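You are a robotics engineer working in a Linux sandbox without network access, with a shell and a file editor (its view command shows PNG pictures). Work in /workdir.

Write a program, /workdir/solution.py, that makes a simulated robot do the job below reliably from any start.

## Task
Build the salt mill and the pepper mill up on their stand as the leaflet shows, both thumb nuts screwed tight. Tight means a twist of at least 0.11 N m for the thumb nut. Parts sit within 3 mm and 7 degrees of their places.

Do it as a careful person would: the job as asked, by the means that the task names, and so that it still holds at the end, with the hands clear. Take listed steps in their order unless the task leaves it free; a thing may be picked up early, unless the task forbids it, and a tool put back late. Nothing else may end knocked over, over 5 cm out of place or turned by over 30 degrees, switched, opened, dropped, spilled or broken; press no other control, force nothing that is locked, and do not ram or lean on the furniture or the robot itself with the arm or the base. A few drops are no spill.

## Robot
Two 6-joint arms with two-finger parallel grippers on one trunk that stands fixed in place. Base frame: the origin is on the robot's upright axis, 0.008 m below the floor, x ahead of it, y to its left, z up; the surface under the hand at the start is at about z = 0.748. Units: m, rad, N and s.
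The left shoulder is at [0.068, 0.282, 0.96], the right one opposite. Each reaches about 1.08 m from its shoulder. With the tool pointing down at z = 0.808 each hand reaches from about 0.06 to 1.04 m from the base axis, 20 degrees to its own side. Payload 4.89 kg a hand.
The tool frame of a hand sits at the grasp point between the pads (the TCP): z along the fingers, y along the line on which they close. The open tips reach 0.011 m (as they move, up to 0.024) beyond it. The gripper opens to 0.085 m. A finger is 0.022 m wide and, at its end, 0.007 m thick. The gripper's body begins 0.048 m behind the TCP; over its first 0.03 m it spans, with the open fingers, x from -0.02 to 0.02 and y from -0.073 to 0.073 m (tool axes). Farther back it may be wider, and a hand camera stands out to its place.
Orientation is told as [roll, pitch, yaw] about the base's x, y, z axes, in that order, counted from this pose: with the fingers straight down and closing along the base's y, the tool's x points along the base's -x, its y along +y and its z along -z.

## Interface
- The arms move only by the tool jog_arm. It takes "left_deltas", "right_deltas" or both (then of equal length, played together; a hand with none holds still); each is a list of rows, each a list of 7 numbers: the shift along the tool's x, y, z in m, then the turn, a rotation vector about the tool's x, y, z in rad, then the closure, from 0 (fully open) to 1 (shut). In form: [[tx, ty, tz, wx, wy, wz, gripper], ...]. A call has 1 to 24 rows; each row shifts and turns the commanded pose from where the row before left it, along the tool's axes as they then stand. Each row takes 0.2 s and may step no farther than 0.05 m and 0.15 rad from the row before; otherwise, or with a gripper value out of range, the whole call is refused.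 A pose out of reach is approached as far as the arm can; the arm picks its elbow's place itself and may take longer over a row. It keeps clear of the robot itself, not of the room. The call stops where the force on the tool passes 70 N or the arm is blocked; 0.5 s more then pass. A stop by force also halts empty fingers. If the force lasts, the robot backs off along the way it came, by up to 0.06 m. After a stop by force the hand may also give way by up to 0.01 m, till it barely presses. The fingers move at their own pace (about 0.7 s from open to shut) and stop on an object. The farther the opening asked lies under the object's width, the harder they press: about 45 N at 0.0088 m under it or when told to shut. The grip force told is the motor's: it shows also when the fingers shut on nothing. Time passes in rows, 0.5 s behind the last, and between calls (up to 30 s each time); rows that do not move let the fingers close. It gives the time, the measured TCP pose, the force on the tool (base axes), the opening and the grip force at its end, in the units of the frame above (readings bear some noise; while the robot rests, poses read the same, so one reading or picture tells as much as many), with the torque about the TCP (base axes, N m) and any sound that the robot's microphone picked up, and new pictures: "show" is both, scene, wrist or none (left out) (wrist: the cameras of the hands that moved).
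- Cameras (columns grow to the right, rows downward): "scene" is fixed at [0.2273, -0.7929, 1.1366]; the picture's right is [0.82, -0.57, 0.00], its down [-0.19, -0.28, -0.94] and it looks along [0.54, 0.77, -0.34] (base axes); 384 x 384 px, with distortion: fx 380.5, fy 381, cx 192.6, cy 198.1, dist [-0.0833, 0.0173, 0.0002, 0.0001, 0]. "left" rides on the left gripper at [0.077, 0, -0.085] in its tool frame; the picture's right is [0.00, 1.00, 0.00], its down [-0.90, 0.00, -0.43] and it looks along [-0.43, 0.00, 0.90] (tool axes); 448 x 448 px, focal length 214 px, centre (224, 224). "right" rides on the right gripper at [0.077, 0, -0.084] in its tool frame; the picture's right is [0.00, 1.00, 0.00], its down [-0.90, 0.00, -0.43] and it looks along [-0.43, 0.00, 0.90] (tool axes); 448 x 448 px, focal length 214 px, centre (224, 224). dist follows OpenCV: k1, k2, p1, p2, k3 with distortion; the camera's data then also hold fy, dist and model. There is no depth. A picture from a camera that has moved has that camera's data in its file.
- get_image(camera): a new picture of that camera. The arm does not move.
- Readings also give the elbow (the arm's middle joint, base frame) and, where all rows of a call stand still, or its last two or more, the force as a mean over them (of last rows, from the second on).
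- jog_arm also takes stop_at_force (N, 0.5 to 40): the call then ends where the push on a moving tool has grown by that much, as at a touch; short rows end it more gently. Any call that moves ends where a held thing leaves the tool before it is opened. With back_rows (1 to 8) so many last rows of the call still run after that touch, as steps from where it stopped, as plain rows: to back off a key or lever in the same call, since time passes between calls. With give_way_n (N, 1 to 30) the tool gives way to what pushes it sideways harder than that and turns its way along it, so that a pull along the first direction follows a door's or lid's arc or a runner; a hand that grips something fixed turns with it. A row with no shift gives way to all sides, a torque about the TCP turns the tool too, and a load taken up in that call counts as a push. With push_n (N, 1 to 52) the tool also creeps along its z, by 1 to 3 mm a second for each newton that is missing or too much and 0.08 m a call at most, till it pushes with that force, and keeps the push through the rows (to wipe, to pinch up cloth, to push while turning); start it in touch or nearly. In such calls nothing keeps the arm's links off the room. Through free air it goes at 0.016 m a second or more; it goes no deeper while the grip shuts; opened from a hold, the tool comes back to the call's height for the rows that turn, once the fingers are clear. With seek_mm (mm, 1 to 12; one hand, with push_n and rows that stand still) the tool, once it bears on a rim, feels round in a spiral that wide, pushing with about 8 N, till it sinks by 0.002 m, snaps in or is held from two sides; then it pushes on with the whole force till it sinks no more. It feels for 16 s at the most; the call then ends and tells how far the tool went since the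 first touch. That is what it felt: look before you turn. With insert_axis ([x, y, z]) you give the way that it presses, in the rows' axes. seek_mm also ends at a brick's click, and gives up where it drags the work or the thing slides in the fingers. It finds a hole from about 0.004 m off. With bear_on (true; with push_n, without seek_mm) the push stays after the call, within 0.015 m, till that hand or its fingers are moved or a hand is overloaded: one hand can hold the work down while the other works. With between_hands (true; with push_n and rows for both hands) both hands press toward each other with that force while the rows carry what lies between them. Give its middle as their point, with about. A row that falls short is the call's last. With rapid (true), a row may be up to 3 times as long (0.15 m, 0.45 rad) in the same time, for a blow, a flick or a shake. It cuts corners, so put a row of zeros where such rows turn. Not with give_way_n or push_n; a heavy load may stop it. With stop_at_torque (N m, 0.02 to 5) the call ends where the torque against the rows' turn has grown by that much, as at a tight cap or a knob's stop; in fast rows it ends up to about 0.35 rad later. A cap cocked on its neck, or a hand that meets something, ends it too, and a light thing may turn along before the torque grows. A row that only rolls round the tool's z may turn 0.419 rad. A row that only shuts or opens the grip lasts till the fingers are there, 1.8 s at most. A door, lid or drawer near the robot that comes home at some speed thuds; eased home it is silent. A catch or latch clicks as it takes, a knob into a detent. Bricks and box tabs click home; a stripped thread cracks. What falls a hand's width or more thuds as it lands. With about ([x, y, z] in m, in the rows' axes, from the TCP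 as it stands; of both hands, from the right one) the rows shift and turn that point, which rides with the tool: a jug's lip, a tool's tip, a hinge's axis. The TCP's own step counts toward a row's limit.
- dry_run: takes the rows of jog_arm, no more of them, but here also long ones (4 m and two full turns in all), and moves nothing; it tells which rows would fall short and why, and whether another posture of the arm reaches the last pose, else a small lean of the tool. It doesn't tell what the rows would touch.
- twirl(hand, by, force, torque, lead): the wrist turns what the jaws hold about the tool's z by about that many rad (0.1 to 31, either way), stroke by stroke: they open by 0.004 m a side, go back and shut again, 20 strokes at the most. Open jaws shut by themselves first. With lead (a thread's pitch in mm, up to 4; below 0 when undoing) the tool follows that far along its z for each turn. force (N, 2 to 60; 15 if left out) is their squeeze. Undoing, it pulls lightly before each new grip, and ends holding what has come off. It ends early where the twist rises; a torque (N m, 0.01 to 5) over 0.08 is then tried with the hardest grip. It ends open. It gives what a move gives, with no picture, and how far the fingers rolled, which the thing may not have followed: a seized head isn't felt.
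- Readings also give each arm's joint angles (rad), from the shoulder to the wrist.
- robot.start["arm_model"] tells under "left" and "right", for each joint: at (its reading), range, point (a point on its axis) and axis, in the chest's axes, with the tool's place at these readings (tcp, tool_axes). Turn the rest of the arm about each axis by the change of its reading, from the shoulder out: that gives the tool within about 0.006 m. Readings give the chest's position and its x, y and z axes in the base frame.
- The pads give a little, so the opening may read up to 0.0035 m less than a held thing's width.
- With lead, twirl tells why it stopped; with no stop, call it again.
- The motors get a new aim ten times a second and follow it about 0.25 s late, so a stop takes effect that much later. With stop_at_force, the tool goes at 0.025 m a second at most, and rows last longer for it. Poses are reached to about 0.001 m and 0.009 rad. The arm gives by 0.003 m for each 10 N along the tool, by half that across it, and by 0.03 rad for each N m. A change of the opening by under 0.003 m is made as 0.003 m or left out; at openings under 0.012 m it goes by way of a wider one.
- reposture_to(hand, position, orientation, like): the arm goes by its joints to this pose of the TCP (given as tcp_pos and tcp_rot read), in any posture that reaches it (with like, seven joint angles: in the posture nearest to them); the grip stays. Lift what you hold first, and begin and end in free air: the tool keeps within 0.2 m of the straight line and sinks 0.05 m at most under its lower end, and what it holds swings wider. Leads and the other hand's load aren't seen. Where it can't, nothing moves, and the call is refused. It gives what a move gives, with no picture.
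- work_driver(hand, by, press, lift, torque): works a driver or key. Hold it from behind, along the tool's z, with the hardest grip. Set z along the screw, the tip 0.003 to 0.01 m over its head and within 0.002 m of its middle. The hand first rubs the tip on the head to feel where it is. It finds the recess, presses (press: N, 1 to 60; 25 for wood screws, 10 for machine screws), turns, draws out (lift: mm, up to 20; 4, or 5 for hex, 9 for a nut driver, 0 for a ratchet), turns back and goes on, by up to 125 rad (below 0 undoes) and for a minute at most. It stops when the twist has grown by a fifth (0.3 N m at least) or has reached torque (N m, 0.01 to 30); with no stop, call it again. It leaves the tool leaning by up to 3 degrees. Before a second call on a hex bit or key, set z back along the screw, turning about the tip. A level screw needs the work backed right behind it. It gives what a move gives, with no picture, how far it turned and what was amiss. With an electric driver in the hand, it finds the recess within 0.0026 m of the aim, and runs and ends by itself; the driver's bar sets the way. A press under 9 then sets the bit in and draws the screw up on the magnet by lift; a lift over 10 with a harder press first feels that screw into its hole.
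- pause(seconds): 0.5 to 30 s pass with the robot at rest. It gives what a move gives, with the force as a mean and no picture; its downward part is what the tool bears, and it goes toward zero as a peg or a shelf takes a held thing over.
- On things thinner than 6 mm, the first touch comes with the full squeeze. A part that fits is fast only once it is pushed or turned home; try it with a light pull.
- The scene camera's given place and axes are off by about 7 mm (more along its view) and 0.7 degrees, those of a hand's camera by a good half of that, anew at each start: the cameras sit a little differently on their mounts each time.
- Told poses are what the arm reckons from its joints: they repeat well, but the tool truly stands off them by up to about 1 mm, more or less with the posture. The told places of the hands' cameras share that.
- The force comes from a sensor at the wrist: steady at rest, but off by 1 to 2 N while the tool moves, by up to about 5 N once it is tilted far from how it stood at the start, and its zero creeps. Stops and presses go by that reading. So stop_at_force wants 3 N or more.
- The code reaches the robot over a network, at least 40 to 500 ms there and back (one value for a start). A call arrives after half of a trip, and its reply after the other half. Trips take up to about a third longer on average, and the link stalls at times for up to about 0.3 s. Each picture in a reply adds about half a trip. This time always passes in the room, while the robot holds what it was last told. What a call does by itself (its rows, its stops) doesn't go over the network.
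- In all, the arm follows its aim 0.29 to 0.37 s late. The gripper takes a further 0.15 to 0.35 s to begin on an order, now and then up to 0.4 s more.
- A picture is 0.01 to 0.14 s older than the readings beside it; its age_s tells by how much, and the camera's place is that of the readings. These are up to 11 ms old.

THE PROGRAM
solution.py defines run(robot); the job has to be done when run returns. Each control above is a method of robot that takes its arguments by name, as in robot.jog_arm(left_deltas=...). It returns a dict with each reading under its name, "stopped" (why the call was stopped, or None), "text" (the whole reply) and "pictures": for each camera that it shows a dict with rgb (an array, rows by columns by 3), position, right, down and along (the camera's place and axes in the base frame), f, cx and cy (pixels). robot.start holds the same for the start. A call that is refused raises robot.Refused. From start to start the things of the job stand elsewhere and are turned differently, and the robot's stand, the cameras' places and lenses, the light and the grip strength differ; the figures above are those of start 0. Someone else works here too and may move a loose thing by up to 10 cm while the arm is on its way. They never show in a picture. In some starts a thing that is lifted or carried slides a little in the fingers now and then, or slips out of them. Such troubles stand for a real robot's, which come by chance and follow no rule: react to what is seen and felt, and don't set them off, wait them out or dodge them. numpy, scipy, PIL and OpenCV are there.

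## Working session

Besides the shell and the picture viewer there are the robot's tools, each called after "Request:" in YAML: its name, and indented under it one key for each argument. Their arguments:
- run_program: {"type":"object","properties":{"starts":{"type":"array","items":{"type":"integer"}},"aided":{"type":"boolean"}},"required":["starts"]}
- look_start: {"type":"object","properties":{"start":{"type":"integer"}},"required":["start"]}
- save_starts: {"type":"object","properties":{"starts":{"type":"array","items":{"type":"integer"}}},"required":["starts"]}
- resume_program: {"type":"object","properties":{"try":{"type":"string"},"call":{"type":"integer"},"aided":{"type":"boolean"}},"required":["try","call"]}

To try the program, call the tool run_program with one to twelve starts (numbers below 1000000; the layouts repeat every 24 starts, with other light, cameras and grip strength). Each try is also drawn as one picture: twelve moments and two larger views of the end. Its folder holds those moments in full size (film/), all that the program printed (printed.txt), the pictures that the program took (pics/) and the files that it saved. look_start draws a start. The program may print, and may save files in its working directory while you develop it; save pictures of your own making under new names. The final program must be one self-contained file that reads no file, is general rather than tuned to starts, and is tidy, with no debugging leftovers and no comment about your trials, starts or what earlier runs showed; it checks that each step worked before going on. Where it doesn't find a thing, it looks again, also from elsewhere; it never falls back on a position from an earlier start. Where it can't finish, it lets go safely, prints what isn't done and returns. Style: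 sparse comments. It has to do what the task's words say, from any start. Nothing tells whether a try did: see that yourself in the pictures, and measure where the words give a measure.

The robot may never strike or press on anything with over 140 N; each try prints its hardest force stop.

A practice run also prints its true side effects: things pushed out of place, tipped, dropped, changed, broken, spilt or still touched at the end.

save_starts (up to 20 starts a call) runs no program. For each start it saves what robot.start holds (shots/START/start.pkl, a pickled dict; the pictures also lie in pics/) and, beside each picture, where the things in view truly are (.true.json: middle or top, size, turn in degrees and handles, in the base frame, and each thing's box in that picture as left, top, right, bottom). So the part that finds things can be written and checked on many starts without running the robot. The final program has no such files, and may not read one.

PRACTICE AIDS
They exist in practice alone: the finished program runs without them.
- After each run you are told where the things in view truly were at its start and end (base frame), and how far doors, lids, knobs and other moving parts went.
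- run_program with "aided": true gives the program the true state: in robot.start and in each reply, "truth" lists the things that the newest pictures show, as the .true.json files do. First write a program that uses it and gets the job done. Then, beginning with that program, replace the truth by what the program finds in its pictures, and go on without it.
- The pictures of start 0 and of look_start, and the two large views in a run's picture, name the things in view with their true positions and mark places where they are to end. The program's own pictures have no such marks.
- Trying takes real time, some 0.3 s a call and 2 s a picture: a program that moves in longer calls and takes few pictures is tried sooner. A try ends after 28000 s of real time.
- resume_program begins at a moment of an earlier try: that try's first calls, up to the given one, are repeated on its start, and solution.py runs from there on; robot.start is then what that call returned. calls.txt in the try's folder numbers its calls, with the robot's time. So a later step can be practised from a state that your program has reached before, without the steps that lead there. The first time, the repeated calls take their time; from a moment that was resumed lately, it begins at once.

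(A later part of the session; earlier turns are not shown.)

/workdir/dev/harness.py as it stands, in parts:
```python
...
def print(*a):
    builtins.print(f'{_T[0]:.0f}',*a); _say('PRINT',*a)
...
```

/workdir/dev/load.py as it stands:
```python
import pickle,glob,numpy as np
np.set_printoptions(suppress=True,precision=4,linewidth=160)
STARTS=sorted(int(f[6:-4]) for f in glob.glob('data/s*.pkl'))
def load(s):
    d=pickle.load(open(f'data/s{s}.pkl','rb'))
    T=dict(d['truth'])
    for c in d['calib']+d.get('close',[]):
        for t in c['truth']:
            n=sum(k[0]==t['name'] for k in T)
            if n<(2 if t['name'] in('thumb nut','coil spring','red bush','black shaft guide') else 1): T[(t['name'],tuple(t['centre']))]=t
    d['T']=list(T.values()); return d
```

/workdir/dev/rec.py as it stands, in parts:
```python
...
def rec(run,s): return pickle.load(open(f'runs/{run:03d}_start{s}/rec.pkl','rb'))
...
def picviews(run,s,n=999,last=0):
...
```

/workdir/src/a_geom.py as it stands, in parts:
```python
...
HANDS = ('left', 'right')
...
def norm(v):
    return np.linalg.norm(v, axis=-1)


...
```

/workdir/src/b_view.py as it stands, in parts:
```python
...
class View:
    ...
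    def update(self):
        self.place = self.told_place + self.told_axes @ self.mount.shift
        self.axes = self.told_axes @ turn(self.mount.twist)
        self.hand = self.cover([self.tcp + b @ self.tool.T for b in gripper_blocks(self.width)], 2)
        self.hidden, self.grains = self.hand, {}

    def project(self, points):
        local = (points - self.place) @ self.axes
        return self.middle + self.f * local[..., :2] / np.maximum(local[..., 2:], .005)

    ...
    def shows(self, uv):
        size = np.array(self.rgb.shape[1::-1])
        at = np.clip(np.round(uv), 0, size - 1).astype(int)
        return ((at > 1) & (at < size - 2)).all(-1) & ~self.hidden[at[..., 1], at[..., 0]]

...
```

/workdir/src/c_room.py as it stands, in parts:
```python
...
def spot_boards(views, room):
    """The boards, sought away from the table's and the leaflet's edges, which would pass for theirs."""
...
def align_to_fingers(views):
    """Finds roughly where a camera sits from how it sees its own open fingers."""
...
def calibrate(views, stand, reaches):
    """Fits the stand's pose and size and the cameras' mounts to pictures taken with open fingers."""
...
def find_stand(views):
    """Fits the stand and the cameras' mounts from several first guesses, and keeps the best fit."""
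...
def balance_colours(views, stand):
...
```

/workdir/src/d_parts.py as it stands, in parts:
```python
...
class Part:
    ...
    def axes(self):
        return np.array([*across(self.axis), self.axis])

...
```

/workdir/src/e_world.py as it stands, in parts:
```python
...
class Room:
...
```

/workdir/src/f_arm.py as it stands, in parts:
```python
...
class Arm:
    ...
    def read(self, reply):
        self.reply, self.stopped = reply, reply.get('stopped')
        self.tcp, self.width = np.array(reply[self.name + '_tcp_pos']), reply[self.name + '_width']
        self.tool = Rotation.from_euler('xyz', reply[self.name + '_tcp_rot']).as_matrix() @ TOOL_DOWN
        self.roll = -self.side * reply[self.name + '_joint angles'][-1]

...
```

```bash
cd /workdir && md5sum solution.py && ls runs/033_start183 runs/033_start183/film && ls runs/033_start183/pics | grep png | wc -l && grep -n "twirl" runs/033_start183/calls.txt && tail -3 runs/033_start183/calls.txt && cat src/f_arm.py
```

```text
f1f1ea1e8168ca440f710c0544eb9c3a  solution.py
runs/033_start183:
calls.txt
film
film.png
pics
printed.txt
solution.py

runs/033_start183/film:
00_0s.png
01_36s.png
02_139s.png
03_196s.png
04_277s.png
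05_428s.png
06_593s.png
07_912s.png
08_1100s.png
09_1287s.png
10_1587s.png
11_1784s.png
284
518:518 1037.9 s twirl
519:519 1100.2 s twirl
520:520 1125.2 s twirl
857 1777.9 s jog_arm
858 1778.0 s get_image
859 1784.3 s jog_arm
# ---------------------------------------------------------------- arms

UPPER_ARM, FOREARM, STRETCH, ROLL_LIMIT = .425, .392, .8, 2.95
GRAIN = 1.2 * MM


def finger_points(shut, spread):
    """Corners of the room that the fingers take between these two openings."""
    tip, inner, outer = tip_reach(shut), shut / 2, spread / 2 + .007
    points = [(x, y, tip - z) for x in (-.011, 0, .011) for y in (inner, outer) for z in (0, .012, .026)]
    points += [(x, outer + .007, tip - z) for x in (-.008, .008) for z in (.006, .02, .036)]
    return np.array([(x, side * y, z) for x, y, z in points for side in (-1, 1)])


def hand_balls(width):
    """Balls (x, y, z, radius) that hold the gripper behind its fingers, and the camera."""
    h, tip = width / 2 / MM, tip_reach(width) / MM
    half = [(x, y, z, 12) for x in (-10, 10)
            for y, z in ((h + 12, tip - 46), (h + 24, tip - 50), (h / 2 + 41, tip / 2 - 62), (60, -74))]
    half += [(0, 12, -68, 22), (0, 30, -88, 26), (-42, 6, -102, 23)]
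    middle = [(83, 0, -100, 23), (55, 0, -118, 18)] + [(0, 0, -z, 46) for z in (125, 160, 200, 242)]
    return np.array(half + [(x, -y, z, r) for x, y, z, r in half] + middle) * MM


def lifted(tcp, tool, height):
    """The place over the TCP at which the finger tips clear this height."""
    return np.r_[tcp[:2], height - (finger_points(0, 0) @ tool[2]).min()]


def carried(points, tcps, tools):
    return tcps[:, None] + points @ tools.swapaxes(1, 2)


class Arm:
    def __init__(self, robot, name):
        self.robot, self.name, self.side = robot, name, 1 if name == 'left' else -1
        self.shoulder = np.array([.06, .42 * self.side, .96])
        self.rest = np.array([.33, .38 * self.side, 1.05])
        self.mount, self.closure, self.held, self.grip = Mount(), 0., None, 0.
        self.read(robot.start)

    def read(self, reply):
        self.reply, self.stopped = reply, reply.get('stopped')
        self.tcp, self.width = np.array(reply[self.name + '_tcp_pos']), reply[self.name + '_width']
        self.tool = Rotation.from_euler('xyz', reply[self.name + '_tcp_rot']).as_matrix() @ TOOL_DOWN
        self.roll = -self.side * reply[self.name + '_joint angles'][-1]

    def load(self):
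        return self.held.moved(self.tcp, self.tool)

    def call(self, control, **arguments):
        try:
            self.read(getattr(self.robot, control)(**arguments))
        except self.robot.Refused as refusal:
            raise Trouble(f'{control} was refused: {refusal}') from refusal

    def picture(self):
        picture = self.robot.get_image(camera=self.name)['pictures'][self.name]
        return View(picture, self.mount, self.tcp, self.tool, self.width)

    def wrist(self, tcps, ways):
        """The last joint's place, the axis of the elbow and that of the middle wrist joint."""
        centre = tcps - .242 * ways
        x, y, _ = (centre - self.shoulder).T
        hinge = heading(np.arctan2(y, x) + self.side * np.arcsin(np.minimum(.134 / np.hypot(x, y), 1)) + np.pi / 2)
        return centre, hinge, unit(np.cross(ways, hinge))

    def rolls(self, tcps, tools):
        out = self.wrist(tcps, tools[..., 2])[2]
        return np.arctan2(dot(out, tools[..., 1]), -dot(out, tools[..., 0]))

    def links(self, tcps, tools, strain=0.):
        """Points along the wrist and forearm, and whether the poses are in reach."""
        centre, hinge, out = self.wrist(tcps, tools[..., 2])
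        knuckle = centre - .1 * out
        end = knuckle + self.side * .134 * hinge
        span, way = norm(end - self.shoulder)[:, None], unit(end - self.shoulder)
        along = (span ** 2 + UPPER_ARM ** 2 - FOREARM ** 2) / (2 * span)
        elbow = self.shoulder + way * along + np.cross(way, hinge) * np.sqrt(np.maximum(UPPER_ARM ** 2 - along ** 2, 0))
        points = [centre - .04 * tools[..., 2], knuckle - .02 * out, (knuckle + end) / 2]
        points += [end + (elbow - end) * k for k in (0, .15, .3, .5)]
        in_reach = (span[:, 0] < STRETCH + strain) & (centre[:, 0] > .27 - strain)
        return np.stack(points, 1), in_reach

    def reaches(self, tcps, tools):
        hand = carried(np.array([[0, 0, 0], LENS, [0, 0, -.242]]), tcps, tools)
        own_side = (-self.side * hand[..., 1] < .12 + 1.6 * np.maximum(hand[..., 0] - .45, 0)).all(1)
        return self.links(tcps, tools)[1] & own_side & (abs(self.rolls(tcps, tools)) < ROLL_LIMIT)

    def from_other(self, points):
        """How far the points are from the other arm when that is parked."""
        return norm(np.maximum(points * [1, self.side, -1] + [-.39, .3, 1.02], 0))

    def body_gap(self, distance, tcps, tools, width):
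        balls, links = hand_balls(width), self.links(tcps, tools)[0]
        points = np.hstack([carried(balls[:, :3], tcps, tools), links])
        radii = np.r_[balls[:, 3], [.06] * links.shape[1]]
        return (np.minimum(distance(points), self.from_other(points)) - radii).min(1)

    def gap(self, room, tcps, tools):
        def distance(points):
            return np.minimum(room.distance(points), points[..., 2] - room.uncharted())

        width = max(self.width, FULL_OPEN * (1 - self.closure))
        tips = finger_points(min(self.width, FULL_OPEN * (1 - self.closure)), width)
        if self.held:
            tips = np.vstack([tips, self.held.hull()])
        return np.minimum(distance(carried(tips, tcps, tools)).min(1), self.body_gap(distance, tcps, tools, width))

    def jog(self, rows, **options):
        rows = [[*map(float, row), float(self.closure)] for row in rows]
        for first in range(0, len(rows), 24):
            self.call('jog_arm', **{self.name + '_deltas': rows[first:first + 24]}, **options)
            if self.held and ('left the tool' in (self.stopped or '') or self.width < .65 * self.grip):
                raise Slipped(f'the {self.held.kind} slipped out of the fingers')
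            if self.stopped and not options:
                raise Obstructed(self.stopped)
            if self.stopped:
                return

    def open_to(self, width):
        self.closure = np.clip(1 - width / FULL_OPEN, 0, 1)
        self.jog(np.zeros((2, 6)))

    def sweep(self, start, tcp, tool):
        """Poses from start to the goal, on which the last joint stays within its range."""
        first, last = self.roll + wrap(self.rolls(start, self.tool) - self.roll), self.rolls(tcp, tool)
        least = int(max(norm(tcp - start) / .045, abs(last - first) / .3)) + 1
        for count in range(least, least + 60):
            k = np.linspace(0, 1, count + 1)[:, None]
            tcps, ways = start + k * (tcp - start), unit(self.tool[:, 2] + k * (tool - self.tool)[:, 2])
            out, rolls = self.wrist(tcps, ways)[2], first + k * (last - first)
            x = -np.cos(rolls) * out - np.sin(rolls) * np.cross(ways, out)
            tools = np.stack([x, np.cross(ways, x), ways], -1)
            tools[0] = self.tool
            if norm(turn_vector(tools[:-1].swapaxes(1, 2) @ tools[1:])).max() < .145:
                return tcps, tools
        raise Trouble('the arm is not in the posture that its moves are planned for')

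    def over(self, tcp, tool, height, inward):
        """Where a climb from the pose to this height ends, drawn in as far as the reach demands."""
        top = np.r_[tcp[:2], max(tcp[2], height)]
        tops = top + (inward + np.arange(0, .05, .005)[:, None]) * unit(level(self.shoulder * [1, .5, 1] - tcp))
        return tops[self.links(tops, tool[None], .01)[1].argmax()] if height > tcp[2] else top

    def go(self, tcp, tool, height=0., inward=0.):
        """Moves to the pose by way of this height."""
        def climb(low, high):
            first = (high - low) * UP if norm(level(high - low)) < MM else UP * min(.07, high[2] - low[2])
            return [first, high - low - first]

        start, end = self.over(self.tcp, self.tool, height, inward), self.over(tcp, tool, height, inward)
        tcps, tools = self.sweep(start, end, tool)
        back = tools[:-1].swapaxes(1, 2)
        rows = [row for leg in climb(self.tcp, start) for row in straight(leg @ self.tool)]
        rows += [*np.c_[(back @ np.diff(tcps, axis=0)[..., None])[..., 0], turn_vector(back @ tools[1:])], np.zeros(6)]
        self.jog(rows + [row for leg in climb(tcp, end)[::-1] for row in straight(-leg @ tool)])

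    def way(self, room, tcp, tool):
        """The lowest way to the pose that keeps clear of everything, or None."""
        heights, ways = np.arange(min(self.tcp[2], tcp[2]), max(room.table + .42, tcp[2] + .02), .015), []
        for way in [(height, inward) for inward in (0, .06, .14) for height in heights]:
            tcps, tools = self.sweep(self.over(self.tcp, self.tool, *way), self.over(tcp, tool, *way), tool)
            halfway = (tcps[1:] + tcps[:-1]) / 2, (tools[1:] + tools[:-1]) / 2
            gap = min(self.gap(room, tcps, tools).min(), self.gap(room, *halfway).min())
            ways.append((gap - .01 * (not self.links(tcps, tools, .012)[1].all()), way))
            if ways[-1][0] > .016 + way[1] / 3:
                break
        gap, way = max(ways)
        return way if gap > 0 else None

    def travel(self, room, tcp, tool, detour=True):
        way = self.way(room, tcp, tool)
        if way:
            self.go(tcp, tool, *way)
        elif detour:
            self.travel(room, self.rest, aimed(0), False)
            self.travel(room, tcp, tool, False)
        else:
            raise Trouble('there is no clear way for the arm')

    def approach(self, room, tcp, tool):
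        """Travels to the pose, but feels its way down below the top of any part that may have been moved there."""
        above = self.over(tcp, tool, lifted(tcp, tool, room.crest(tcp))[2], 0)
        self.travel(room, above, tool)
        if above[2] > tcp[2] + GRAIN:
            self.shift(tcp - self.tcp, .02, stop_at_force=6)
            if self.stopped:
                self.shift(above - self.tcp)
                raise Obstructed('the hand met something on its way down')

    def shift(self, by, pace=.045, **options):
        self.jog(straight(by @ self.tool, pace) or np.zeros((1, 6)), **options)

    def trim(self, tcp, tool, about=np.zeros(3)):
        """Takes out what is left of the error, as it counts at the point about (tool axes)."""
        for _ in range(3):
            twist = turn_vector(self.tool.T @ tool)
            twist *= abs(twist) > .011
            error = (tcp + tool @ about - self.tcp) @ self.tool - turn(twist) @ about
            row = np.r_[np.round(error / GRAIN) * GRAIN, twist].clip(-.028, .028)
            if not row.any():
                return
            self.jog([row, np.zeros(6)])

    def lower(self, height, pace, force=4):
        """Goes down to this height; tells how far above it a touch came."""
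        if self.tcp[2] > height:
            self.shift(UP * (height - self.tcp[2]), pace, stop_at_force=force)
        return self.tcp[2] - height

    def feel_down(self, stages):
        """Goes down by stages, each a height and a pace; tells whether it touched."""
        for height, pace in stages:
            if self.tcp[2] > height + MM / 2:
                self.lower(height, pace)
                if self.stopped:
                    return True
        return False


def straight(by, pace=.045):
    count = int(np.ceil(norm(by) / pace - 1e-3))
    return [np.r_[by / count, 0, 0, 0]] * count + [np.zeros(6)] if count else []
```

```bash
cd /workdir && cat src/g_plan.py
```

```text
# ---------------------------------------------------------------- grasps

# Width, stretches of the side to hold, lowest point for the fingers when fitting (all mm), and leans for fitting.
Hold = namedtuple('Hold', 'width stretches floor leans')
HOLDS = dict(shaft=Hold(5.8, [(100, 131), (35, 55)], 95, (0, .2, .4)), ring=Hold(35.6, [(5, 18.5)], 5.8, (.62,)),
             spring=Hold(11, [(2, 20)], 2, (.45, .55, .62)), bush=Hold(16.2, [(.5, 10.5)], -6, (.4, .5, .62)),
             body=Hold(45.8, [(74, 84), (2, 12)], 60, (0, .2, .4)), guide=Hold(35.3, [(6, 14)], 6.3, (0, .2, .4)),
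             head=Hold(47.3, [(5, 21)], 2, (0, .2, .4)), nut=Hold(21.7, [(3, 13.5)], 2.5, (0,)))
REVERSIBLE = ('spring', 'bush')
# Half width (x) and face (z) of the palm and of the wrist behind it.
PALM_STEPS = ((.019, -.044), (.061, -.078))
HEADROOM = .034
TILT_LIMIT = 1.02
LEANS = np.array([0, .2, .35, .5, .6, .7, .8, .95, 1.2, 1.4, 1.7, 2, 2.2, 2.4, 2.55, 2.8, 3.1])
STROKE_LEANS, STROKE_OFFSETS = (0, .4, -.4, .75, -.75, 1, -1), (0, .005, -.005, .009, -.009)
SETTLES_FROM = dict(shaft=0, ring=.3, spring=0, bush=.5, body=0, guide=.3, head=.2, nut=.25)


class Grasp:
    """A hand's pose on a part; lean is the angle between the fingers and the part's downward axis."""

    def __init__(self, arm, part, tcp, tool, lean, spread, merit):
        self.arm, self.tcp, self.tool, self.lean, self.spread, self.merit = arm, tcp, tool, lean, spread, merit
        self.width = HOLDS[part.kind].width * MM * part.scale
        self.held = part.moved(-tcp @ tool, tool.T)


def hold_places(part, stretch, lean, floor):
    """Places of the finger tips (along the part, across it) and how well the pads hold there."""
    low, high = np.array(stretch) * MM * part.scale
    up, aside = np.mgrid[low - .014:high:.0012, -.009:.0091:.003 if part.upright else .001].reshape(2, -1)
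    side = np.linspace(low, high, 21) - up[:, None]
    x = aside[:, None] * np.cos(lean) - side * np.sin(lean)
    z = aside[:, None] * np.sin(lean) + side * np.cos(lean)
    depth = np.minimum(.011 - abs(x), np.minimum(z + .0005, .036 - z))
    contact = np.clip(depth / .003, 0, 1).mean(1) * (high - low)
    keep = (contact > .002) & (depth.max(1) > .0025) & (up - .011 * abs(np.sin(lean)) >= floor)
    return up[keep], aside[keep], np.log(contact[keep] / .01) + 50 * depth.max(1)[keep] - 25 * abs(aside[keep])


def grasps(room, arms, part, leans, floor=-1., centred=False, ignore=()):
    """The best clear grasps on the part for each arm and lean, best first."""
    width, found, ignore = HOLDS[part.kind].width * MM * part.scale, [], [part, *ignore]
    frames = part.axes.T @ turn(UP * YAWS[:, None])
    for lean in leans:
        tools = frames @ aimed(0, lean)
        usable = np.flatnonzero((tools[:, 2, 2] < -np.cos(TILT_LIMIT)) & (abs(tools[:, 2, 1]) < .2))
        up, aside, hold = np.hstack([hold_places(part, stretch, lean, floor) for stretch in HOLDS[part.kind].stretches])
        i, k = (a.ravel() for a in np.meshgrid(usable, np.flatnonzero((abs(aside) < 1e-6) | (not centred))))
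        if not len(i):
            continue
        tools = tools[i]
        tcps = (part.foot + up[k, None] * part.axis + aside[k, None] * frames[i, :, 0]
                - tip_reach(width) * tools[..., 2])
        for spread in (width + .016, width + .008):
            tips = carried(finger_points(width, spread), tcps, tools)
            fingers = np.minimum(room.distance(tips, ignore), room.distance(tips, ignore, False) - .002).min(1)
            merit = (hold[k] + np.log(np.clip(fingers, 1e-4, .003) / .003) / 2 + 30 * (spread - width)
                     + 2 * (-tools[:, 2, 2] - 1) - abs(tools[:, 2, 1]))
            for failed in room.failed_grasps:
                merit -= 1.5 * (norm(tcps - failed.tcp) < .03) * ((tools * failed.tool).sum((1, 2)) > 2.75)
            for arm in arms:
                clear = np.flatnonzero((fingers > .0004) & arm.reaches(tcps, tools) & arm.reaches(tcps + UP * .07, tools))
                if not len(clear):
                    continue
                gap = arm.body_gap(room.distance, tcps[clear], tools[clear], spread)
                total = (merit[clear] + 20 * np.minimum(gap, .015)
                         - .05 * abs(arm.rolls(tcps[clear], tools[clear]) - arm.roll)
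                         - .6 * norm(level(arm.tcp - part.middle)))
                total[gap < .002] = -np.inf
                order = np.argsort(-total)
                others = np.unique(np.round(aside[k[clear[order]]] / .004), return_index=True)[1]
                for j in order[np.union1d(np.arange(len(order))[:3], others)]:
                    if gap[j] >= .002:
                        found.append(Grasp(arm, part, tcps[clear[j]], tools[clear[j]], lean, spread, total[j]))
    return sorted(found, key=lambda grasp: -grasp.merit)


def setting(room, arm, held, width, middle, tools, rise, ignore=()):
    """The best of these ways to turn the hand for setting what it holds down at middle, or None."""
    tcps = middle - tools @ held.middle
    gap = np.minimum(arm.body_gap(lambda points: room.distance(points, ignore), tcps, tools, width + .012),
                     room.distance(carried(finger_points(width, width + .012), tcps, tools), ignore, False).min(1))
    usable = (gap > .002) & arm.reaches(tcps, tools) & arm.reaches(tcps + UP * rise, tools)
    merit = np.where(usable, 40 * np.minimum(gap, .025) - .1 * abs(arm.rolls(tcps, tools) - arm.roll), -np.inf)
    return (tcps[merit.argmax()], tools[merit.argmax()]) if usable.any() else None


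def mill_setting(room, arm, held, width, mill, yaws=YAWS):
    home = room.home(held.kind, mill)
    tools = turn(UP * yaws[:, None]) @ swing(TOOL_DOWN @ held.axis, UP) @ TOOL_DOWN
    return setting(room, arm, held, width, home.middle, tools, entry_height(room, home, mill) + HEADROOM, room.mills[mill])


def clears_palm(room, held, mill):
    """Whether the shaft's tip stays clear of the hand when the held part is home."""
    tip = held.foot + held.axis * entry_height(room, room.home(held.kind, mill), mill)
    return held.kind == 'shaft' or not any(abs(tip[0]) < half and tip[2] < face for half, face in PALM_STEPS)


def entry_height(room, home, mill):
    """How far above its home a part meets the peg or the shaft."""
    top = PEG_TOP - SEAT if home.kind == 'shaft' else SHAPES['shaft'].height
    return room.stand.seat(mill)[2] + top * room.scale - home.foot[2]


def free_spots(room, arms, ignore=(), near=None):
    """Roomy places on the table, best first: near the given point, or else where both hands reach."""
    spots = room.tiles(room.stand.top, .45, .02)
    spots = spots[(spots[:, 2] == room.table) & ((spots - room.wall) @ room.front < WORK_DEPTH - .1)]
    slabs = np.min([slab.distance(spots) for slab in room.boards + [room.stand]], 0)
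    space = np.minimum(room.distance(spots + UP * .01, ignore, False), slabs + .01)
    far = np.max([norm(level(spots - arm.shoulder)) for arm in arms], 0)
    remoteness = np.maximum(far - .8, 0) + .05 * far if near is None else .3 * norm(level(spots - near))
    merit = np.minimum(space, .1 if near is None else .07) - .3 * np.maximum(.53 - spots[:, 0], 0) - remoteness
    chosen = []
    for i in np.argsort(-merit):
        if space[i] > .045 and len(chosen) < 20 and (norm(spots[chosen] - spots[i]) > .05).all():
            chosen.append(i)
    return spots[chosen]


def stroke_starts(part, way):
    """Poses and openings in which the fingers can push the part along this way, or draw it by its ends."""
    hull, side = part.hull(), np.cross(UP, way)
    modes = [(facing, side, 0) for facing in (way, -way, side, -side)]
    if abs(part.axis[2]) < .35 and part.height < .05:
        side = across(part.axis)[0]
        modes += [(facing, side, np.ptp(hull @ np.cross(side, UP)) + .008) for facing in (side, -side)]
    for (facing, side, spread), lean, aside in product(modes, STROKE_LEANS, STROKE_OFFSETS):
        tool = aimed(np.arctan2(facing[1], facing[0]), lean)
        tips = finger_points(0, 0) @ tool.T
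        tips = tips[tips[:, 2] < tips[:, 2].min() + np.ptp(hull[:, 2])]
        tcp = level(part.spot - tips.mean(0)) + aside * side + UP * (hull[:, 2].min() - tips[:, 2].min() + .0015)
        cost = .01 * abs(lean) + abs(aside)
        if spread:
            yield tcp, tool, spread, cost
        elif tool[:, 2] @ way > -.01:
            behind = (hull @ way).min() - ((tcp + tips) @ way).max() - .003
            rolling = abs(part.axis @ side)
            yield tcp + way * behind, tool, 0, cost + .005 + .02 * rolling


def best_stroke(room, arms, part):
    """How to slide a hemmed-in part into the open: the arm, its first pose, its opening and its shift; or None."""
    hull, slabs, best = part.hull(), room.boards + [room.stand, room.leaflet], (-.04, None)
    kerbs = [slab for slab in slabs if slab.top[2] > hull[:, 2].min() + .005]
    others, lengths = partial(room.distance, ignore=[part]), np.arange(0, .145, .01)
    for way in heading(YAWS + min(slabs, key=lambda slab: slab.distance(part.middle)).yaw):
        path = lengths[:, None] * way
        swept = hull + path[:, None]
        space = np.min([others(swept, ground=False)] + [kerb.distance(swept) for kerb in kerbs], (0, 2))
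        gain = np.minimum(space, .045) - space[0] - .12 * lengths
        gain[(np.minimum.accumulate(space) < min(space[0], 0) - MM) | (gain < .002)] = -1
        for (tcp, tool, spread, cost), arm in product(stroke_starts(part, way), arms):
            if gain.max() - cost > best[0]:
                tcps, tools = tcp + path, np.repeat(tool[None], len(path), 0)
                clear = (arm.reaches(tcps, tools) & (arm.body_gap(others, tcps, tools, spread) > .002)
                         & (others(carried(finger_points(0, spread), tcps, tools)).min(1) > .0004))
                merit = np.where(np.minimum.accumulate(clear), gain - cost, -1)
                if merit.max() > best[0]:
                    best = merit.max(), (arm, tcp, tool, spread, path[merit.argmax()])
    return best[1]


def can_raise(room, arm, middle, axes, height):
    """Whether the hand has room to stand up a part that lies along each of these axes."""
    yaws = turn(UP * np.arctan2(axes[:, 1], axes[:, 0])[:, None])
    tcps, able = middle + level(axes) * (height / 2 + .03) + UP * .02, False
    for tools in (yaws @ aimed(np.pi, .6), yaws @ aimed(0, -.95)):
        able |= arm.reaches(tcps, tools) & (arm.body_gap(lambda p: room.distance(p, (), False), tcps, tools, .06) > .01)
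    return able & (axes @ room.front > .2)


def table_setting(room, arm, held, width, spots, handy=(), choosy=True):
    """How to set the held part on the table, upright if that can be, else lying or upside down: pose and merit.

    The handy spots come before the others, but only serve for an upright part.
    """
    lean = np.arctan2(-held.axis[0], -held.axis[2])
    slack = SETTLES_FROM[held.kind]
    steepest, highest = (TILT_LIMIT, .0005 + .008 * slack) if choosy else (TILT_LIMIT + .1, .01)
    tilts = [(share * min(slack, abs(lean)), -share * slack) for share in ((0, .5, 1) if slack else (0,))]
    tilts += [(np.pi / 2, -5)] * int(abs(lean) > 1.1) + [(np.pi, -12)] * int(abs(lean) > 2.3)
    for tilt, merit in tilts:
        slant = lean - np.sign(lean) * tilt
        tools = turn(UP * YAWS[:, None]) @ aimed(0, slant)
        rest = held.shape.rest_height(tools[0] @ held.axis) * held.scale
        fall = max(0, .0015 - rest - ((finger_points(width, width) - held.middle) @ tools[0, 2]).min())
        if abs(slant) > steepest or fall > highest:
            continue
        for spot in [*handy, *spots] if tilt < np.pi / 2 else spots:
            good = tools
            if choosy and tilt == np.pi / 2:
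                good = tools[can_raise(room, arm, spot + UP * rest, tools @ held.axis, held.height)]
            pose = setting(room, arm, held, width, spot + UP * (rest + fall), good, .05) if len(good) else None
            if pose:
                return pose, merit - 150 * fall - .8 * slant ** 2
    return None, -np.inf
```

View /workdir/runs/033_start183/film.png

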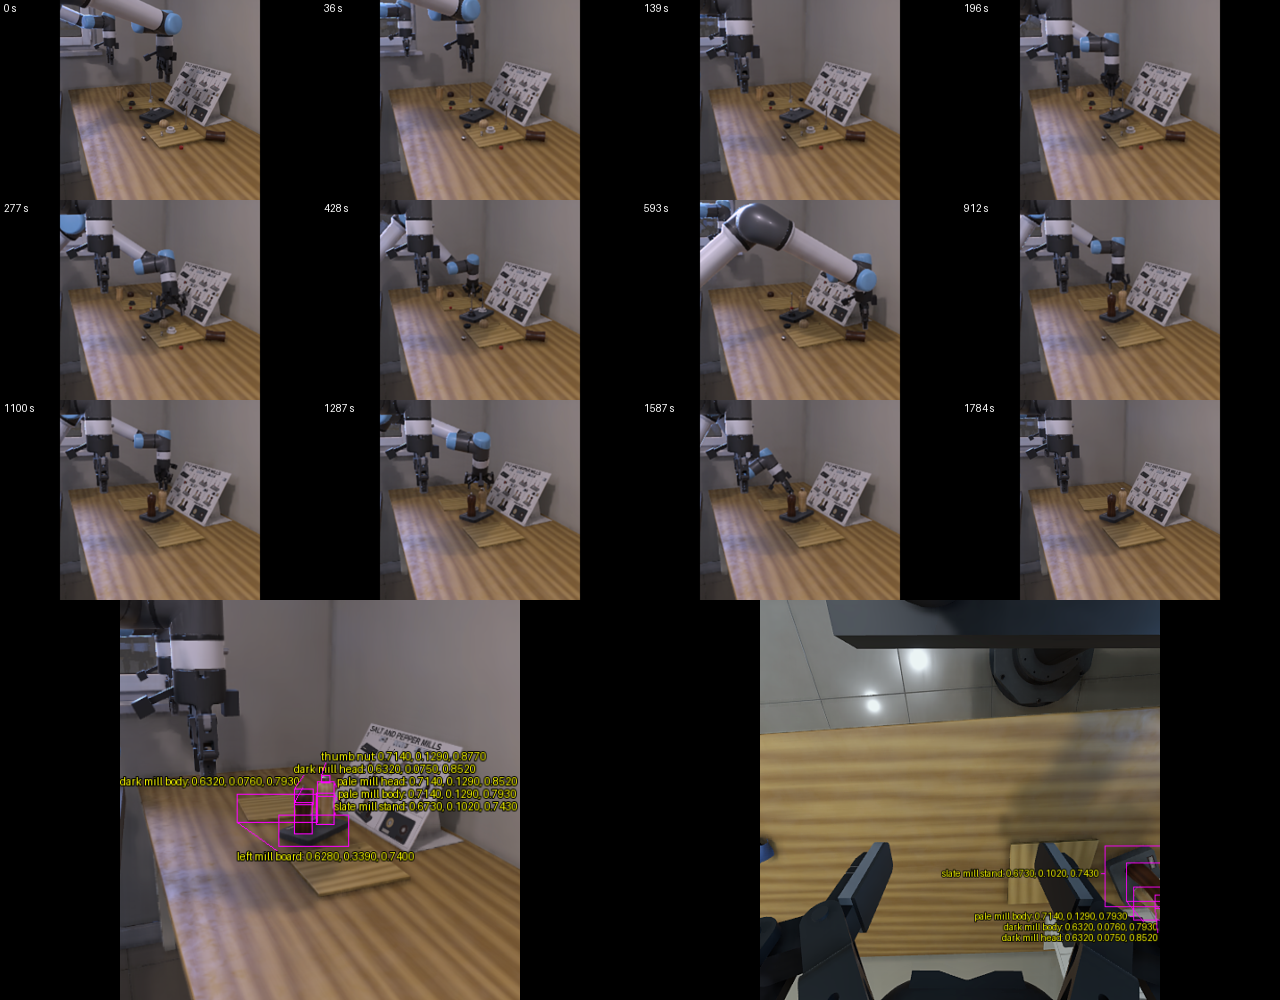

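```bash
cd /workdir && export OMP_NUM_THREADS=1 && sed -n '/^def crop/,/^class TRoom/p' dev/common.py && cat > dev/p183.py <<'E'
exec(open('dev/rec.py').read())
names=[os.path.basename(f) for f in sorted(glob.glob('runs/033_start183/pics/*t.png'),key=lambda f:int(os.path.basename(f).split('_')[0])) if '/000_' not in f]
V=picviews(33,183); 
for v,n in zip(V,names): v.n=int(n.split('_')[0])
for h in HANDS: align_to_fingers([v for v in V[:14] if v.hand_name==h])
S=V[:22]
for v in S: v.update()
stand=find_stand(V[:14]); calibrate(S,stand,(4,3,2,2)); balance_colours(S,stand); room=Room(S,stand); room.boards=spot_boards(S,room)
for v in V: v.update()
print('stand',stand.top*1e3,np.degrees(stand.yaw),stand.scale,'table',room.table,[(b.top*1e3,np.degrees(b.yaw)) for b in room.boards])
P=np.array([.703,.205,.741])
W=[v for v in V if v.n>440 and norm(v.place-P)<.26 and v.shows(v.project(P[None]))[0]]
E
cat > /tmp/t.py <<'E'
exec(open('dev/p183.py').read())
T=[]
for v in W:
    uv=v.project(P); r=int(.04*v.f/((P-v.place)@v.axes[:,2]))
    im=cv2.resize(cv2.getRectSubPix(v.rgb,(2*r,2*r),tuple(map(float,uv))),(160,160),interpolation=cv2.INTER_CUBIC)[:,:,::-1].copy()
    cv2.putText(im,f'{v.n}{v.hand_name[0]}',(2,12),0,.45,(0,255,255),1); T.append(im)
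print(len(T))
T=T[:64]; T+=[T[0]*0]*(-len(T)%8)
cv2.imwrite('m.png',np.vstack([np.hstack(T[i:i+8]) for i in range(0,len(T),8)]))
E
python3 /tmp/t.py
```

```text
def crop(v,p,r,parts=(),size=200,text=''):
    uv=v.project(p); r=r*v.f/norm(p-v.place)+6; k=size/2/r
    A=np.array([[k,0,size/2-uv[0]*k],[0,k,size/2-uv[1]*k]])
    im=cv2.warpAffine(np.ascontiguousarray(v.rgb[:,:,::-1]),A,(size,size),flags=cv2.INTER_CUBIC); im=(255*(im/255.)**.7).astype(np.uint8)
    for q in parts:
        for x in v.project(q.outline(v.place)[0]): cv2.circle(im,tuple(np.round(A@np.r_[x,1]).astype(int)),0,(0,255,0))
    im=im[::-1,::-1].copy(); cv2.putText(im,text,(2,10),0,.4,(0,255,255)); return im
def sheet(ims,n=9,f='m.png'):
    ims=list(ims)
    while len(ims)%n: ims.append(ims[0]*0)
    cv2.imwrite(f,np.vstack([np.hstack(ims[i:i+n]) for i in range(0,len(ims),n)]))
class TRoom:
stand [672.4  102.7  749.75] 213.4545929336044 0.9976179804034663 table 0.7295966373019825 [(array([626.51, 338.34, 740.97]), np.float64(88.81369710546545)), (array([ 667.26, -137.65,  740.97]), np.float64(93.82773477082388))]
78
```

```bash
cd /workdir && cat src/d_parts.py
```

```text
# ---------------------------------------------------------------- parts

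class Shape:
    """A turned part. Its profile gives radius and height in mm, up the outside and down the bore.

    Tilts are in degrees: those at which it rests on level ground, and those at which it needs a prop.
    Its weight and its colour lie in its bulk, which reaches so many mm up from its foot.
    """

    def __init__(self, profile, tilts, propped=(), bulk=200):
        corners = np.array(profile, float) * MM
        self.radius, self.height = corners.max(0)
        self.corners, self.spacing = corners, np.sqrt(self.radius * .3 * MM)
        sides = np.roll(corners, -1, 0) - corners
        self.normals = unit(sides[:, ::-1] * [1, -1])
        self.solid = np.zeros((600, 120), np.uint8)
        cv2.fillPoly(self.solid, [np.round(corners * 4e3 + [0, 1]).astype(np.int32)], 1)
        rims = [(i, a) for i, (r, _) in enumerate(corners)
                for a in np.linspace(0, 2 * np.pi, round(np.sqrt(r * self.radius) * 7 / self.spacing), False)]
        self.rim_of, self.rim_way = np.array([i for i, _ in rims]), heading(np.array([a for _, a in rims]))
        self.sharp = dot(self.normals, np.roll(self.normals, 1, 0))[self.rim_of] < .825
        counts = np.maximum(np.round(norm(sides) / self.spacing), 1).astype(int)
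        self.side_of = np.repeat(np.arange(len(sides)), counts)
        self.dots, self.runs = dashes(list(zip(corners, corners + sides)), self.spacing)
        self.bulk = min(bulk * MM, self.height)
        span = np.hypot(self.radius, self.height / 2)
        self.tilts = np.radians(tilts)
        self.poses = np.array([heading(a) * np.sin(t) + UP * np.cos(t) for t in np.radians(tilts + propped) for a in
                               np.linspace(0, 2 * np.pi, max(1, round(np.sin(t) * (6 + 600 * span))), False)])
        self.sketches = None

    def rest_height(self, axis):
        """How high the middle lies over the ground."""
        up, (r, z) = axis[..., 2:], self.corners[self.corners[:, 1] <= self.bulk].T
        return (r * np.sqrt(abs(1 - up ** 2)) - (z - self.height / 2) * up).max(-1)

    def sketch(self, way, poses):
        """A few outline points and tangents about the middle, for each axis, as seen from this way."""
        if self.sketches is None:
            middle, self.sketches = UP * self.height / 2, []
            for angle in np.linspace(.01, np.pi - .01, 46):
                points, tangents, _ = self.outline(middle + .3 * np.array([np.sin(angle), 0, np.cos(angle)]))
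                few = spread_out((points - middle) @ turn([0, angle, 0])[:, :2], 32)
                self.sketches.append([points[few] - middle, tangents[few]])
            self.sketches = np.array(self.sketches)
        aside = unit(np.cross(poses, way))
        axes = np.stack([np.cross(aside, poses), aside, poses], 1)
        index = np.round(np.arccos(np.clip(poses @ way, -1, 1)) / np.pi * 45).astype(int)
        return self.sketches[index].swapaxes(0, 1) @ axes

    def in_sight(self, points, eye):
        steps = np.geomspace(2.5 * MM, np.hypot(self.height, 2 * self.radius), 24)[:, None, None]
        path = points + steps * unit(eye - points)
        r, z = np.round(norm(path[..., :2]) * 4e3).astype(int), np.round(path[..., 2] * 4e3).astype(int)
        return ~self.solid[np.clip(z + 1, 0, 599), np.minimum(r, 119)].any(0)

    def outline(self, eye):
        """Points, tangents and surface normals of the outlines and sharp rims seen from the eye."""
        rim = spun(self.corners[self.rim_of], self.rim_way)
        flanks = [spun(self.normals[self.rim_of - k], self.rim_way) for k in (0, 1)]
        a, b = (dot(flank, eye - rim) > 0 for flank in flanks)
        found = [np.array([rim, np.cross(UP, self.rim_way), unit(sum(flanks))])[:, (a != b) | (a & self.sharp)]]
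        normals = self.normals[self.side_of]
        graze = dot(normals, self.dots - [0, eye[2]]) / (normals[:, 0] * norm(eye[:2]) + 1e-12)
        for side in (-1, 1):
            way = heading(np.arctan2(eye[1], eye[0]) + side * np.arccos(np.clip(graze, -1, 1)))
            found.append(np.array([spun(v, way) for v in (self.dots, self.runs, normals)])[:, abs(graze) < 1])
        found = np.hstack(found)
        return found[:, self.in_sight(found[0] + .5 * MM * found[2], eye)]

    def skin(self, eye):
        """Points that show the part's colour to the eye."""
        way = heading(np.arctan2(eye[1], eye[0]) + np.arange(10) * np.pi / 5)[:, None]
        normals = self.normals[self.side_of]
        points, normals = (spun(v[(self.dots[:, 1] <= self.bulk) & (normals[:, 0] > -.1)], way) for v in (self.dots, normals))
        facing = dot(normals, unit(eye - points))
        keep = facing >= min(.4, facing.max())
        seen = self.in_sight(points[keep], eye)
        return points[keep][seen | ~seen.any()]


def spread_out(points, count):
    chosen, gap = [], norm(points - points.mean(0)) + 1
    for _ in range(count):
        chosen.append(gap.argmax())
        gap = np.minimum(gap, norm(points - points[chosen[-1]]))
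    return chosen


def spun(profile, way):
    return profile[..., :1] * way + profile[..., 1:] * UP


SHAPES = {
    'shaft': Shape([(4.5, 0), (12.2, 0), (12.2, 8), (6.7, 18.6), (2.8, 18.6), (2.8, 133), (0, 133), (0, 8), (4.5, 8)],
                   (0, 94), (76, 83, 89, 98, 102), 18),
    'ring': Shape([(13.5, 0), (23.2, 0), (23.2, 3.6), (17.9, 3.6), (17.9, 19), (10, 19)], (0, 108, 180), (25,)),
    'spring': Shape([(3.8, 0), (5.4, 0), (5.4, 21), (3.8, 21)], (0, 90)),
    'bush': Shape([(3.3, 0), (8.3, 0), (8.3, 10.5), (3.3, 10.5)], (0, 90)),
    'body': Shape([(18.5, 0), (23.3, 0), (23.3, 20), (21.5, 34), (19.6, 50), (20.4, 64), (23.1, 84), (14, 84),
                   (14, 17), (18.5, 17)], (0, 90, 180), (70, 80, 100, 110)),
    'guide': Shape([(3.3, 0), (13, 0), (13, 5.5), (17.8, 5.5), (17.8, 14), (3.3, 14)], (0, 90, 180), (20, 42)),
    'head': Shape([(18.5, 0), (22.5, 0), (23.7, 7), (23.7, 18), (22.2, 24), (19, 29), (13, 33), (3.3, 33),
                   (3.3, 9), (18.5, 9)], (0, 90, 121, 180), (16, 26, 38)),
    'nut': Shape([(3.8, 0), (8.7, 0), (10.8, 3), (10.8, 13.2), (7.5, 17.5), (0, 17.5), (0, 14), (3, 14)],
                 (0, 90, 130, 180)),
}


# Tints against the stand's slate; where there are two, the salt mill's comes first.
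TINTS = {'shaft': [(.6, .15, .07), (-.3, .23, .11)], 'ring': [(1, .09, .04), (-.1, .07, .04)],
         'spring': [(.36, .13, .07)], 'bush': [(-.05, 1.15, .88)], 'body': [(.45, .5, .19), (-.42, .72, .37)],
         'guide': [(-.43, .04, .02)], 'head': [(.8, .43, .15), (-.38, .45, .29)], 'nut': [(.58, .07, .04)]}
USUAL_FIT = dict(shaft=.55, ring=.75, spring=.48, bush=.75, body=.72, guide=.72, head=.74, nut=.6)


class Part:
    """A part's pose: its middle, its axis from bottom to top and, if known, a side of a shaft's square socket."""

    def __init__(self, kind, middle, axis, scale):
        self.kind, self.shape, self.scale = kind, SHAPES[kind], scale
        self.middle, self.axis = np.array(middle, float), unit(axis)
        self.radius, self.height = self.shape.radius * scale, self.shape.height * scale
        self.square, self.tint, self.rating, self.misses = None, np.zeros(3), 0., 0

    @property
    def foot(self):
        return self.middle - self.axis * self.height / 2

    @property
    def spot(self):
        return self.foot + self.axis * self.shape.bulk * self.scale / 2

    @property
    def axes(self):
        return np.array([*across(self.axis), self.axis])

    @property
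    def upright(self):
        return self.axis[2] > .9999

    @property
    def needs_prop(self):
        return abs(np.arctan2(norm(self.axis[:2]), self.axis[2]) - self.shape.tilts).min() > .03

    def at(self, middle, axis):
        part = copy.copy(self)
        part.middle, part.axis = np.array(middle), unit(axis)
        return part

    def moved(self, shift, rotation=np.eye(3)):
        part = self.at(shift + rotation @ self.middle, rotation @ self.axis)
        part.square = None if self.square is None else rotation @ self.square
        return part

    def distance(self, points):
        along = (points - self.middle) @ self.axis
        radial = np.sqrt(abs(dot(points - self.middle, points - self.middle) - along ** 2)) - self.radius
        along = abs(along) - self.height / 2
        return np.hypot(np.maximum(radial, 0), np.maximum(along, 0)) + np.minimum(np.maximum(radial, along), 0)

    def hull(self):
        corners = self.shape.corners[cv2.convexHull(np.float32(self.shape.corners), returnPoints=False)[:, 0]]
        points = spun(corners, heading(np.arange(12) * np.pi / 6)[:, None]).reshape(-1, 3)
        return self.foot + points @ self.axes * self.scale

    def outline(self, eye):
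        axes = self.axes
        points, tangents, _ = self.shape.outline(axes @ (eye - self.foot) / self.scale) @ axes
        return self.foot + points * self.scale, tangents

    def skin(self, eye):
        axes = self.axes
        points = self.foot + self.shape.skin(axes @ (eye - self.foot) / self.scale) @ axes * self.scale
        return points[points[:, 2] >= np.median(points[:, 2]) - 1e-6] if self.kind == 'nut' else points

    def settle(self, views, reaches, resting=True):
        """Draws the outline onto the pictures' edges; a resting part only slides and turns."""
        for reach in reaches:
            found, (level_way, rising_way) = [], across(self.axis)
            for view in views:
                points, tangents = self.outline(view.place)
                slope, offset, trust = view.match(points, tangents, reach, .6)
                twist = np.cross(points - self.middle, slope)
                found.append(np.c_[slope, twist @ level_way, twist @ rising_way, offset, trust])
            found = np.vstack(found)
            stiffness = np.array([200, 200, 200, 3, 3.])
            if resting:
                stiffness[2:4 + (abs(self.axis[2]) > .999)] = 1e6
            step = robust_step(found[:, :5], found[:, 5], found[:, 6], stiffness, 0, reach / 2.5)
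            self.middle += step[:3]
            self.axis = turn(step[3] * level_way + step[4] * rising_way) @ self.axis
        return self

    def rate(self, views):
        """Notes how well the pictures' edges follow the outline, and the part's colour against grey."""
        outlines = [self.outline(view.place) for view in views]
        fit, seen = np.hstack([view.agreement(*outline) for view, outline in zip(views, outlines)])
        bulk = (np.vstack([points for points, _ in outlines]) - self.foot) @ self.axis < self.shape.bulk * self.scale + 1e-6
        self.fit = min((fit * seen)[some].sum() / max(seen[some].sum(), .5 * some.sum(), 1) + bonus
                       for some, bonus in ((bulk | True, 0), (bulk, .1)))
        tints = []
        for view in views:
            uv = view.project(self.skin(view.place))
            if view.shows(uv).any():
                tints.append(np.median(view.tint(uv)[view.shows(uv)], 0) - view.mount.grey)
        self.tint = np.median(tints, 0) if tints else np.zeros(3)
        usual = np.array(TINTS[self.kind])
        oddness = norm((self.tint - usual) / ([.3, .05, .03] + usual * [0, .3, .2])).min()
        self.rating = self.fit / USUAL_FIT[self.kind] - .12 * max(oddness - 2, 0) - .05 * (self.axis[2] < .9999)
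        if self.kind == 'nut':
            self.rating += self.sheen([view for view in views if norm(view.place - self.middle) < .23])
        if self.kind == 'spring':
            self.rating += np.mean([self.glitter(view) for view in views]) + .15 * (abs(self.axis[2]) < .01)
        return self

    def glitter(self, view):
        """A spring's coils blur its outline, but make it stand out as a patch full of edges."""
        way = unit(view.place - self.middle)
        ways, rim = heading(YAWS)[:, :2] @ across(way), self.radius + 5 * norm(view.place - self.middle) / view.f
        halo = self.middle + ways * rim + np.sign(ways @ self.axis)[:, None] * self.axis * self.height * .4
        inside, outside = (norm(sample(view.grain(), view.project(p))).mean() for p in (self.skin(view.place), halo))
        return .6 * (inside - outside - .3)

    def sheen(self, views):
        """A nut mirrors the table, but its cap looks plain and its knurl, if lit, streaked along the axis."""
        ways, marks, streaks = heading(YAWS) @ self.axes, [], []
        cap = self.foot + self.axis * self.height + ways * self.radius * np.array([.15, .3, .4])[:, None, None]
        knurl = self.middle + ways * self.radius + self.axis * self.height * np.array([-.2, -.05, .1])[:, None, None]
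        for view in views:
            eye = unit(view.place - self.middle)
            lit = (ways @ eye > .5) & (2 * (ways @ eye) * ways[:, 2] > eye[2] + .2)
            if eye @ self.axis > .45:
                marks.append(norm(sample(view.grain(), view.project(cap))).mean() - .15)
            if lit.any():
                streaks.append(view.agreement(knurl[:, lit], self.axis)[0].mean() - .3)
        return .7 * (np.mean(streaks or [0]) - max(np.mean(marks or [0]), 0)) + .12 * bool(streaks)


def best_views(views, point, count):
    return sorted((v for v in views if v.shows(v.project(point))), key=lambda v: norm(v.place - point))[:count]


def likeness(kind, views, poses, middles, offsets, scale, step):
    """Edge agreement for each pose (an axis and a middle) when shifted by each of the offsets."""
    total = 0
    for view in views:
        way = view.place - middles.mean(0)
        points, tangents = SHAPES[kind].sketch(unit(way), poses)
        points = middles[:, None] + points * scale
        wanted = np.float32(doubled(view.trace(points, tangents)[1])).reshape(len(poses), -1, 1)
        x, y, z = (np.float32((points - view.place) @ a)[:, None] + np.float32(offsets @ a)[:, None]
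                   for a in view.axes.T)
        u, v = ((float(view.f) * w / z + float(m)).reshape(len(poses), -1) for w, m in zip((x, y), view.middle))
        seen = cv2.remap(view.grain(min(round(.5 * step * view.f / norm(way)), 3)), u, v, cv2.INTER_NEAREST)
        total = total + (seen.reshape(len(poses), len(offsets), -1) @ wanted)[..., 0] / points.shape[1]
    return total / len(views)


def lattice(span, step, dimensions):
    ticks = np.arange(step / 2 - span, span, step)
    return np.array(np.meshgrid(*[ticks] * dimensions)).reshape(dimensions, -1).T


def resting_guesses(kind, views, spot, room, span, step):
    """For each pose in which a part can rest, its best score and middle near the spot."""
    shape, grounds = SHAPES[kind], room.ground(spot[:2] + lattice(span, step, 2))
    offsets = grounds - grounds.mean(0)
    overhang = level(shape.poses) * (shape.height - shape.bulk) / 2
    middles = grounds.mean(0) + (UP * shape.rest_height(shape.poses)[:, None] + overhang) * room.scale
    scores = likeness(kind, views, shape.poses, middles, offsets, room.scale, step)
    return scores.max(1), middles + offsets[scores.argmax(1)]


def leaning_guess(part, views):
    """The best pose near this one for a part that leans on something."""
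    step = min(1.5 * MM, part.radius / 5)
    pitch = 2.4 * step / np.hypot(part.radius, part.height / 2)
    turns = lattice(6 * pitch, pitch, 2)
    poses = turn(turns[norm(turns) < 6 * pitch] @ across(part.axis)) @ part.axis
    offsets = lattice(3.5 * step, step, 3) * [1, 1, 2]
    scores = likeness(part.kind, views, poses, part.middle[None], offsets, part.scale, step)
    i, k = np.unravel_index(scores.argmax(), scores.shape)
    return Part(part.kind, part.middle + offsets[k], poses[i], part.scale)


def examine(kind, views, spot, room, span=.02):
    """The pose of a part of this kind near the spot that best explains the pictures."""
    poses = SHAPES[kind].poses
    scores, middles = resting_guesses(kind, views, spot, room, span, min(.003, SHAPES[kind].radius / 4))
    found, tilts = [], np.round(poses[:, 2], 3)
    for tilt in np.unique(tilts):
        order = [i for i in np.argsort(-scores) if tilts[i] == tilt]
        opposite = [i for i in order if level(poses[i]) @ poses[order[0]] < -.01]
        found += [Part(kind, middles[i], poses[i], room.scale).settle(views, (4, 3, 2)).rate(views)
                  for i in (order if kind == 'nut' and span > .015 else order[:1] + opposite[:1])
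                  if scores[i] > .6 * scores.max() or i == 0]
    for part in found:
        part.rating -= .3 * (part.needs_prop and not room.props(part)) + .2 * room.sunk(part) + room.doubt(part)
    best = max(found, key=lambda part: part.rating)
    if kind == 'shaft' and best.upright or not room.props(best):
        return best
    leaning = leaning_guess(best, views).settle(views, (3, 2, 2), False).rate(views)
    leans_easily = kind in ('guide', 'head') or kind in ('shaft', 'body') and abs(best.axis[2]) < .5
    leaning.rating -= room.doubt(leaning) + (.03 if leans_easily else .12)
    return leaning if leaning.rating > best.rating and leaning.axis[2] < .995 else best
```

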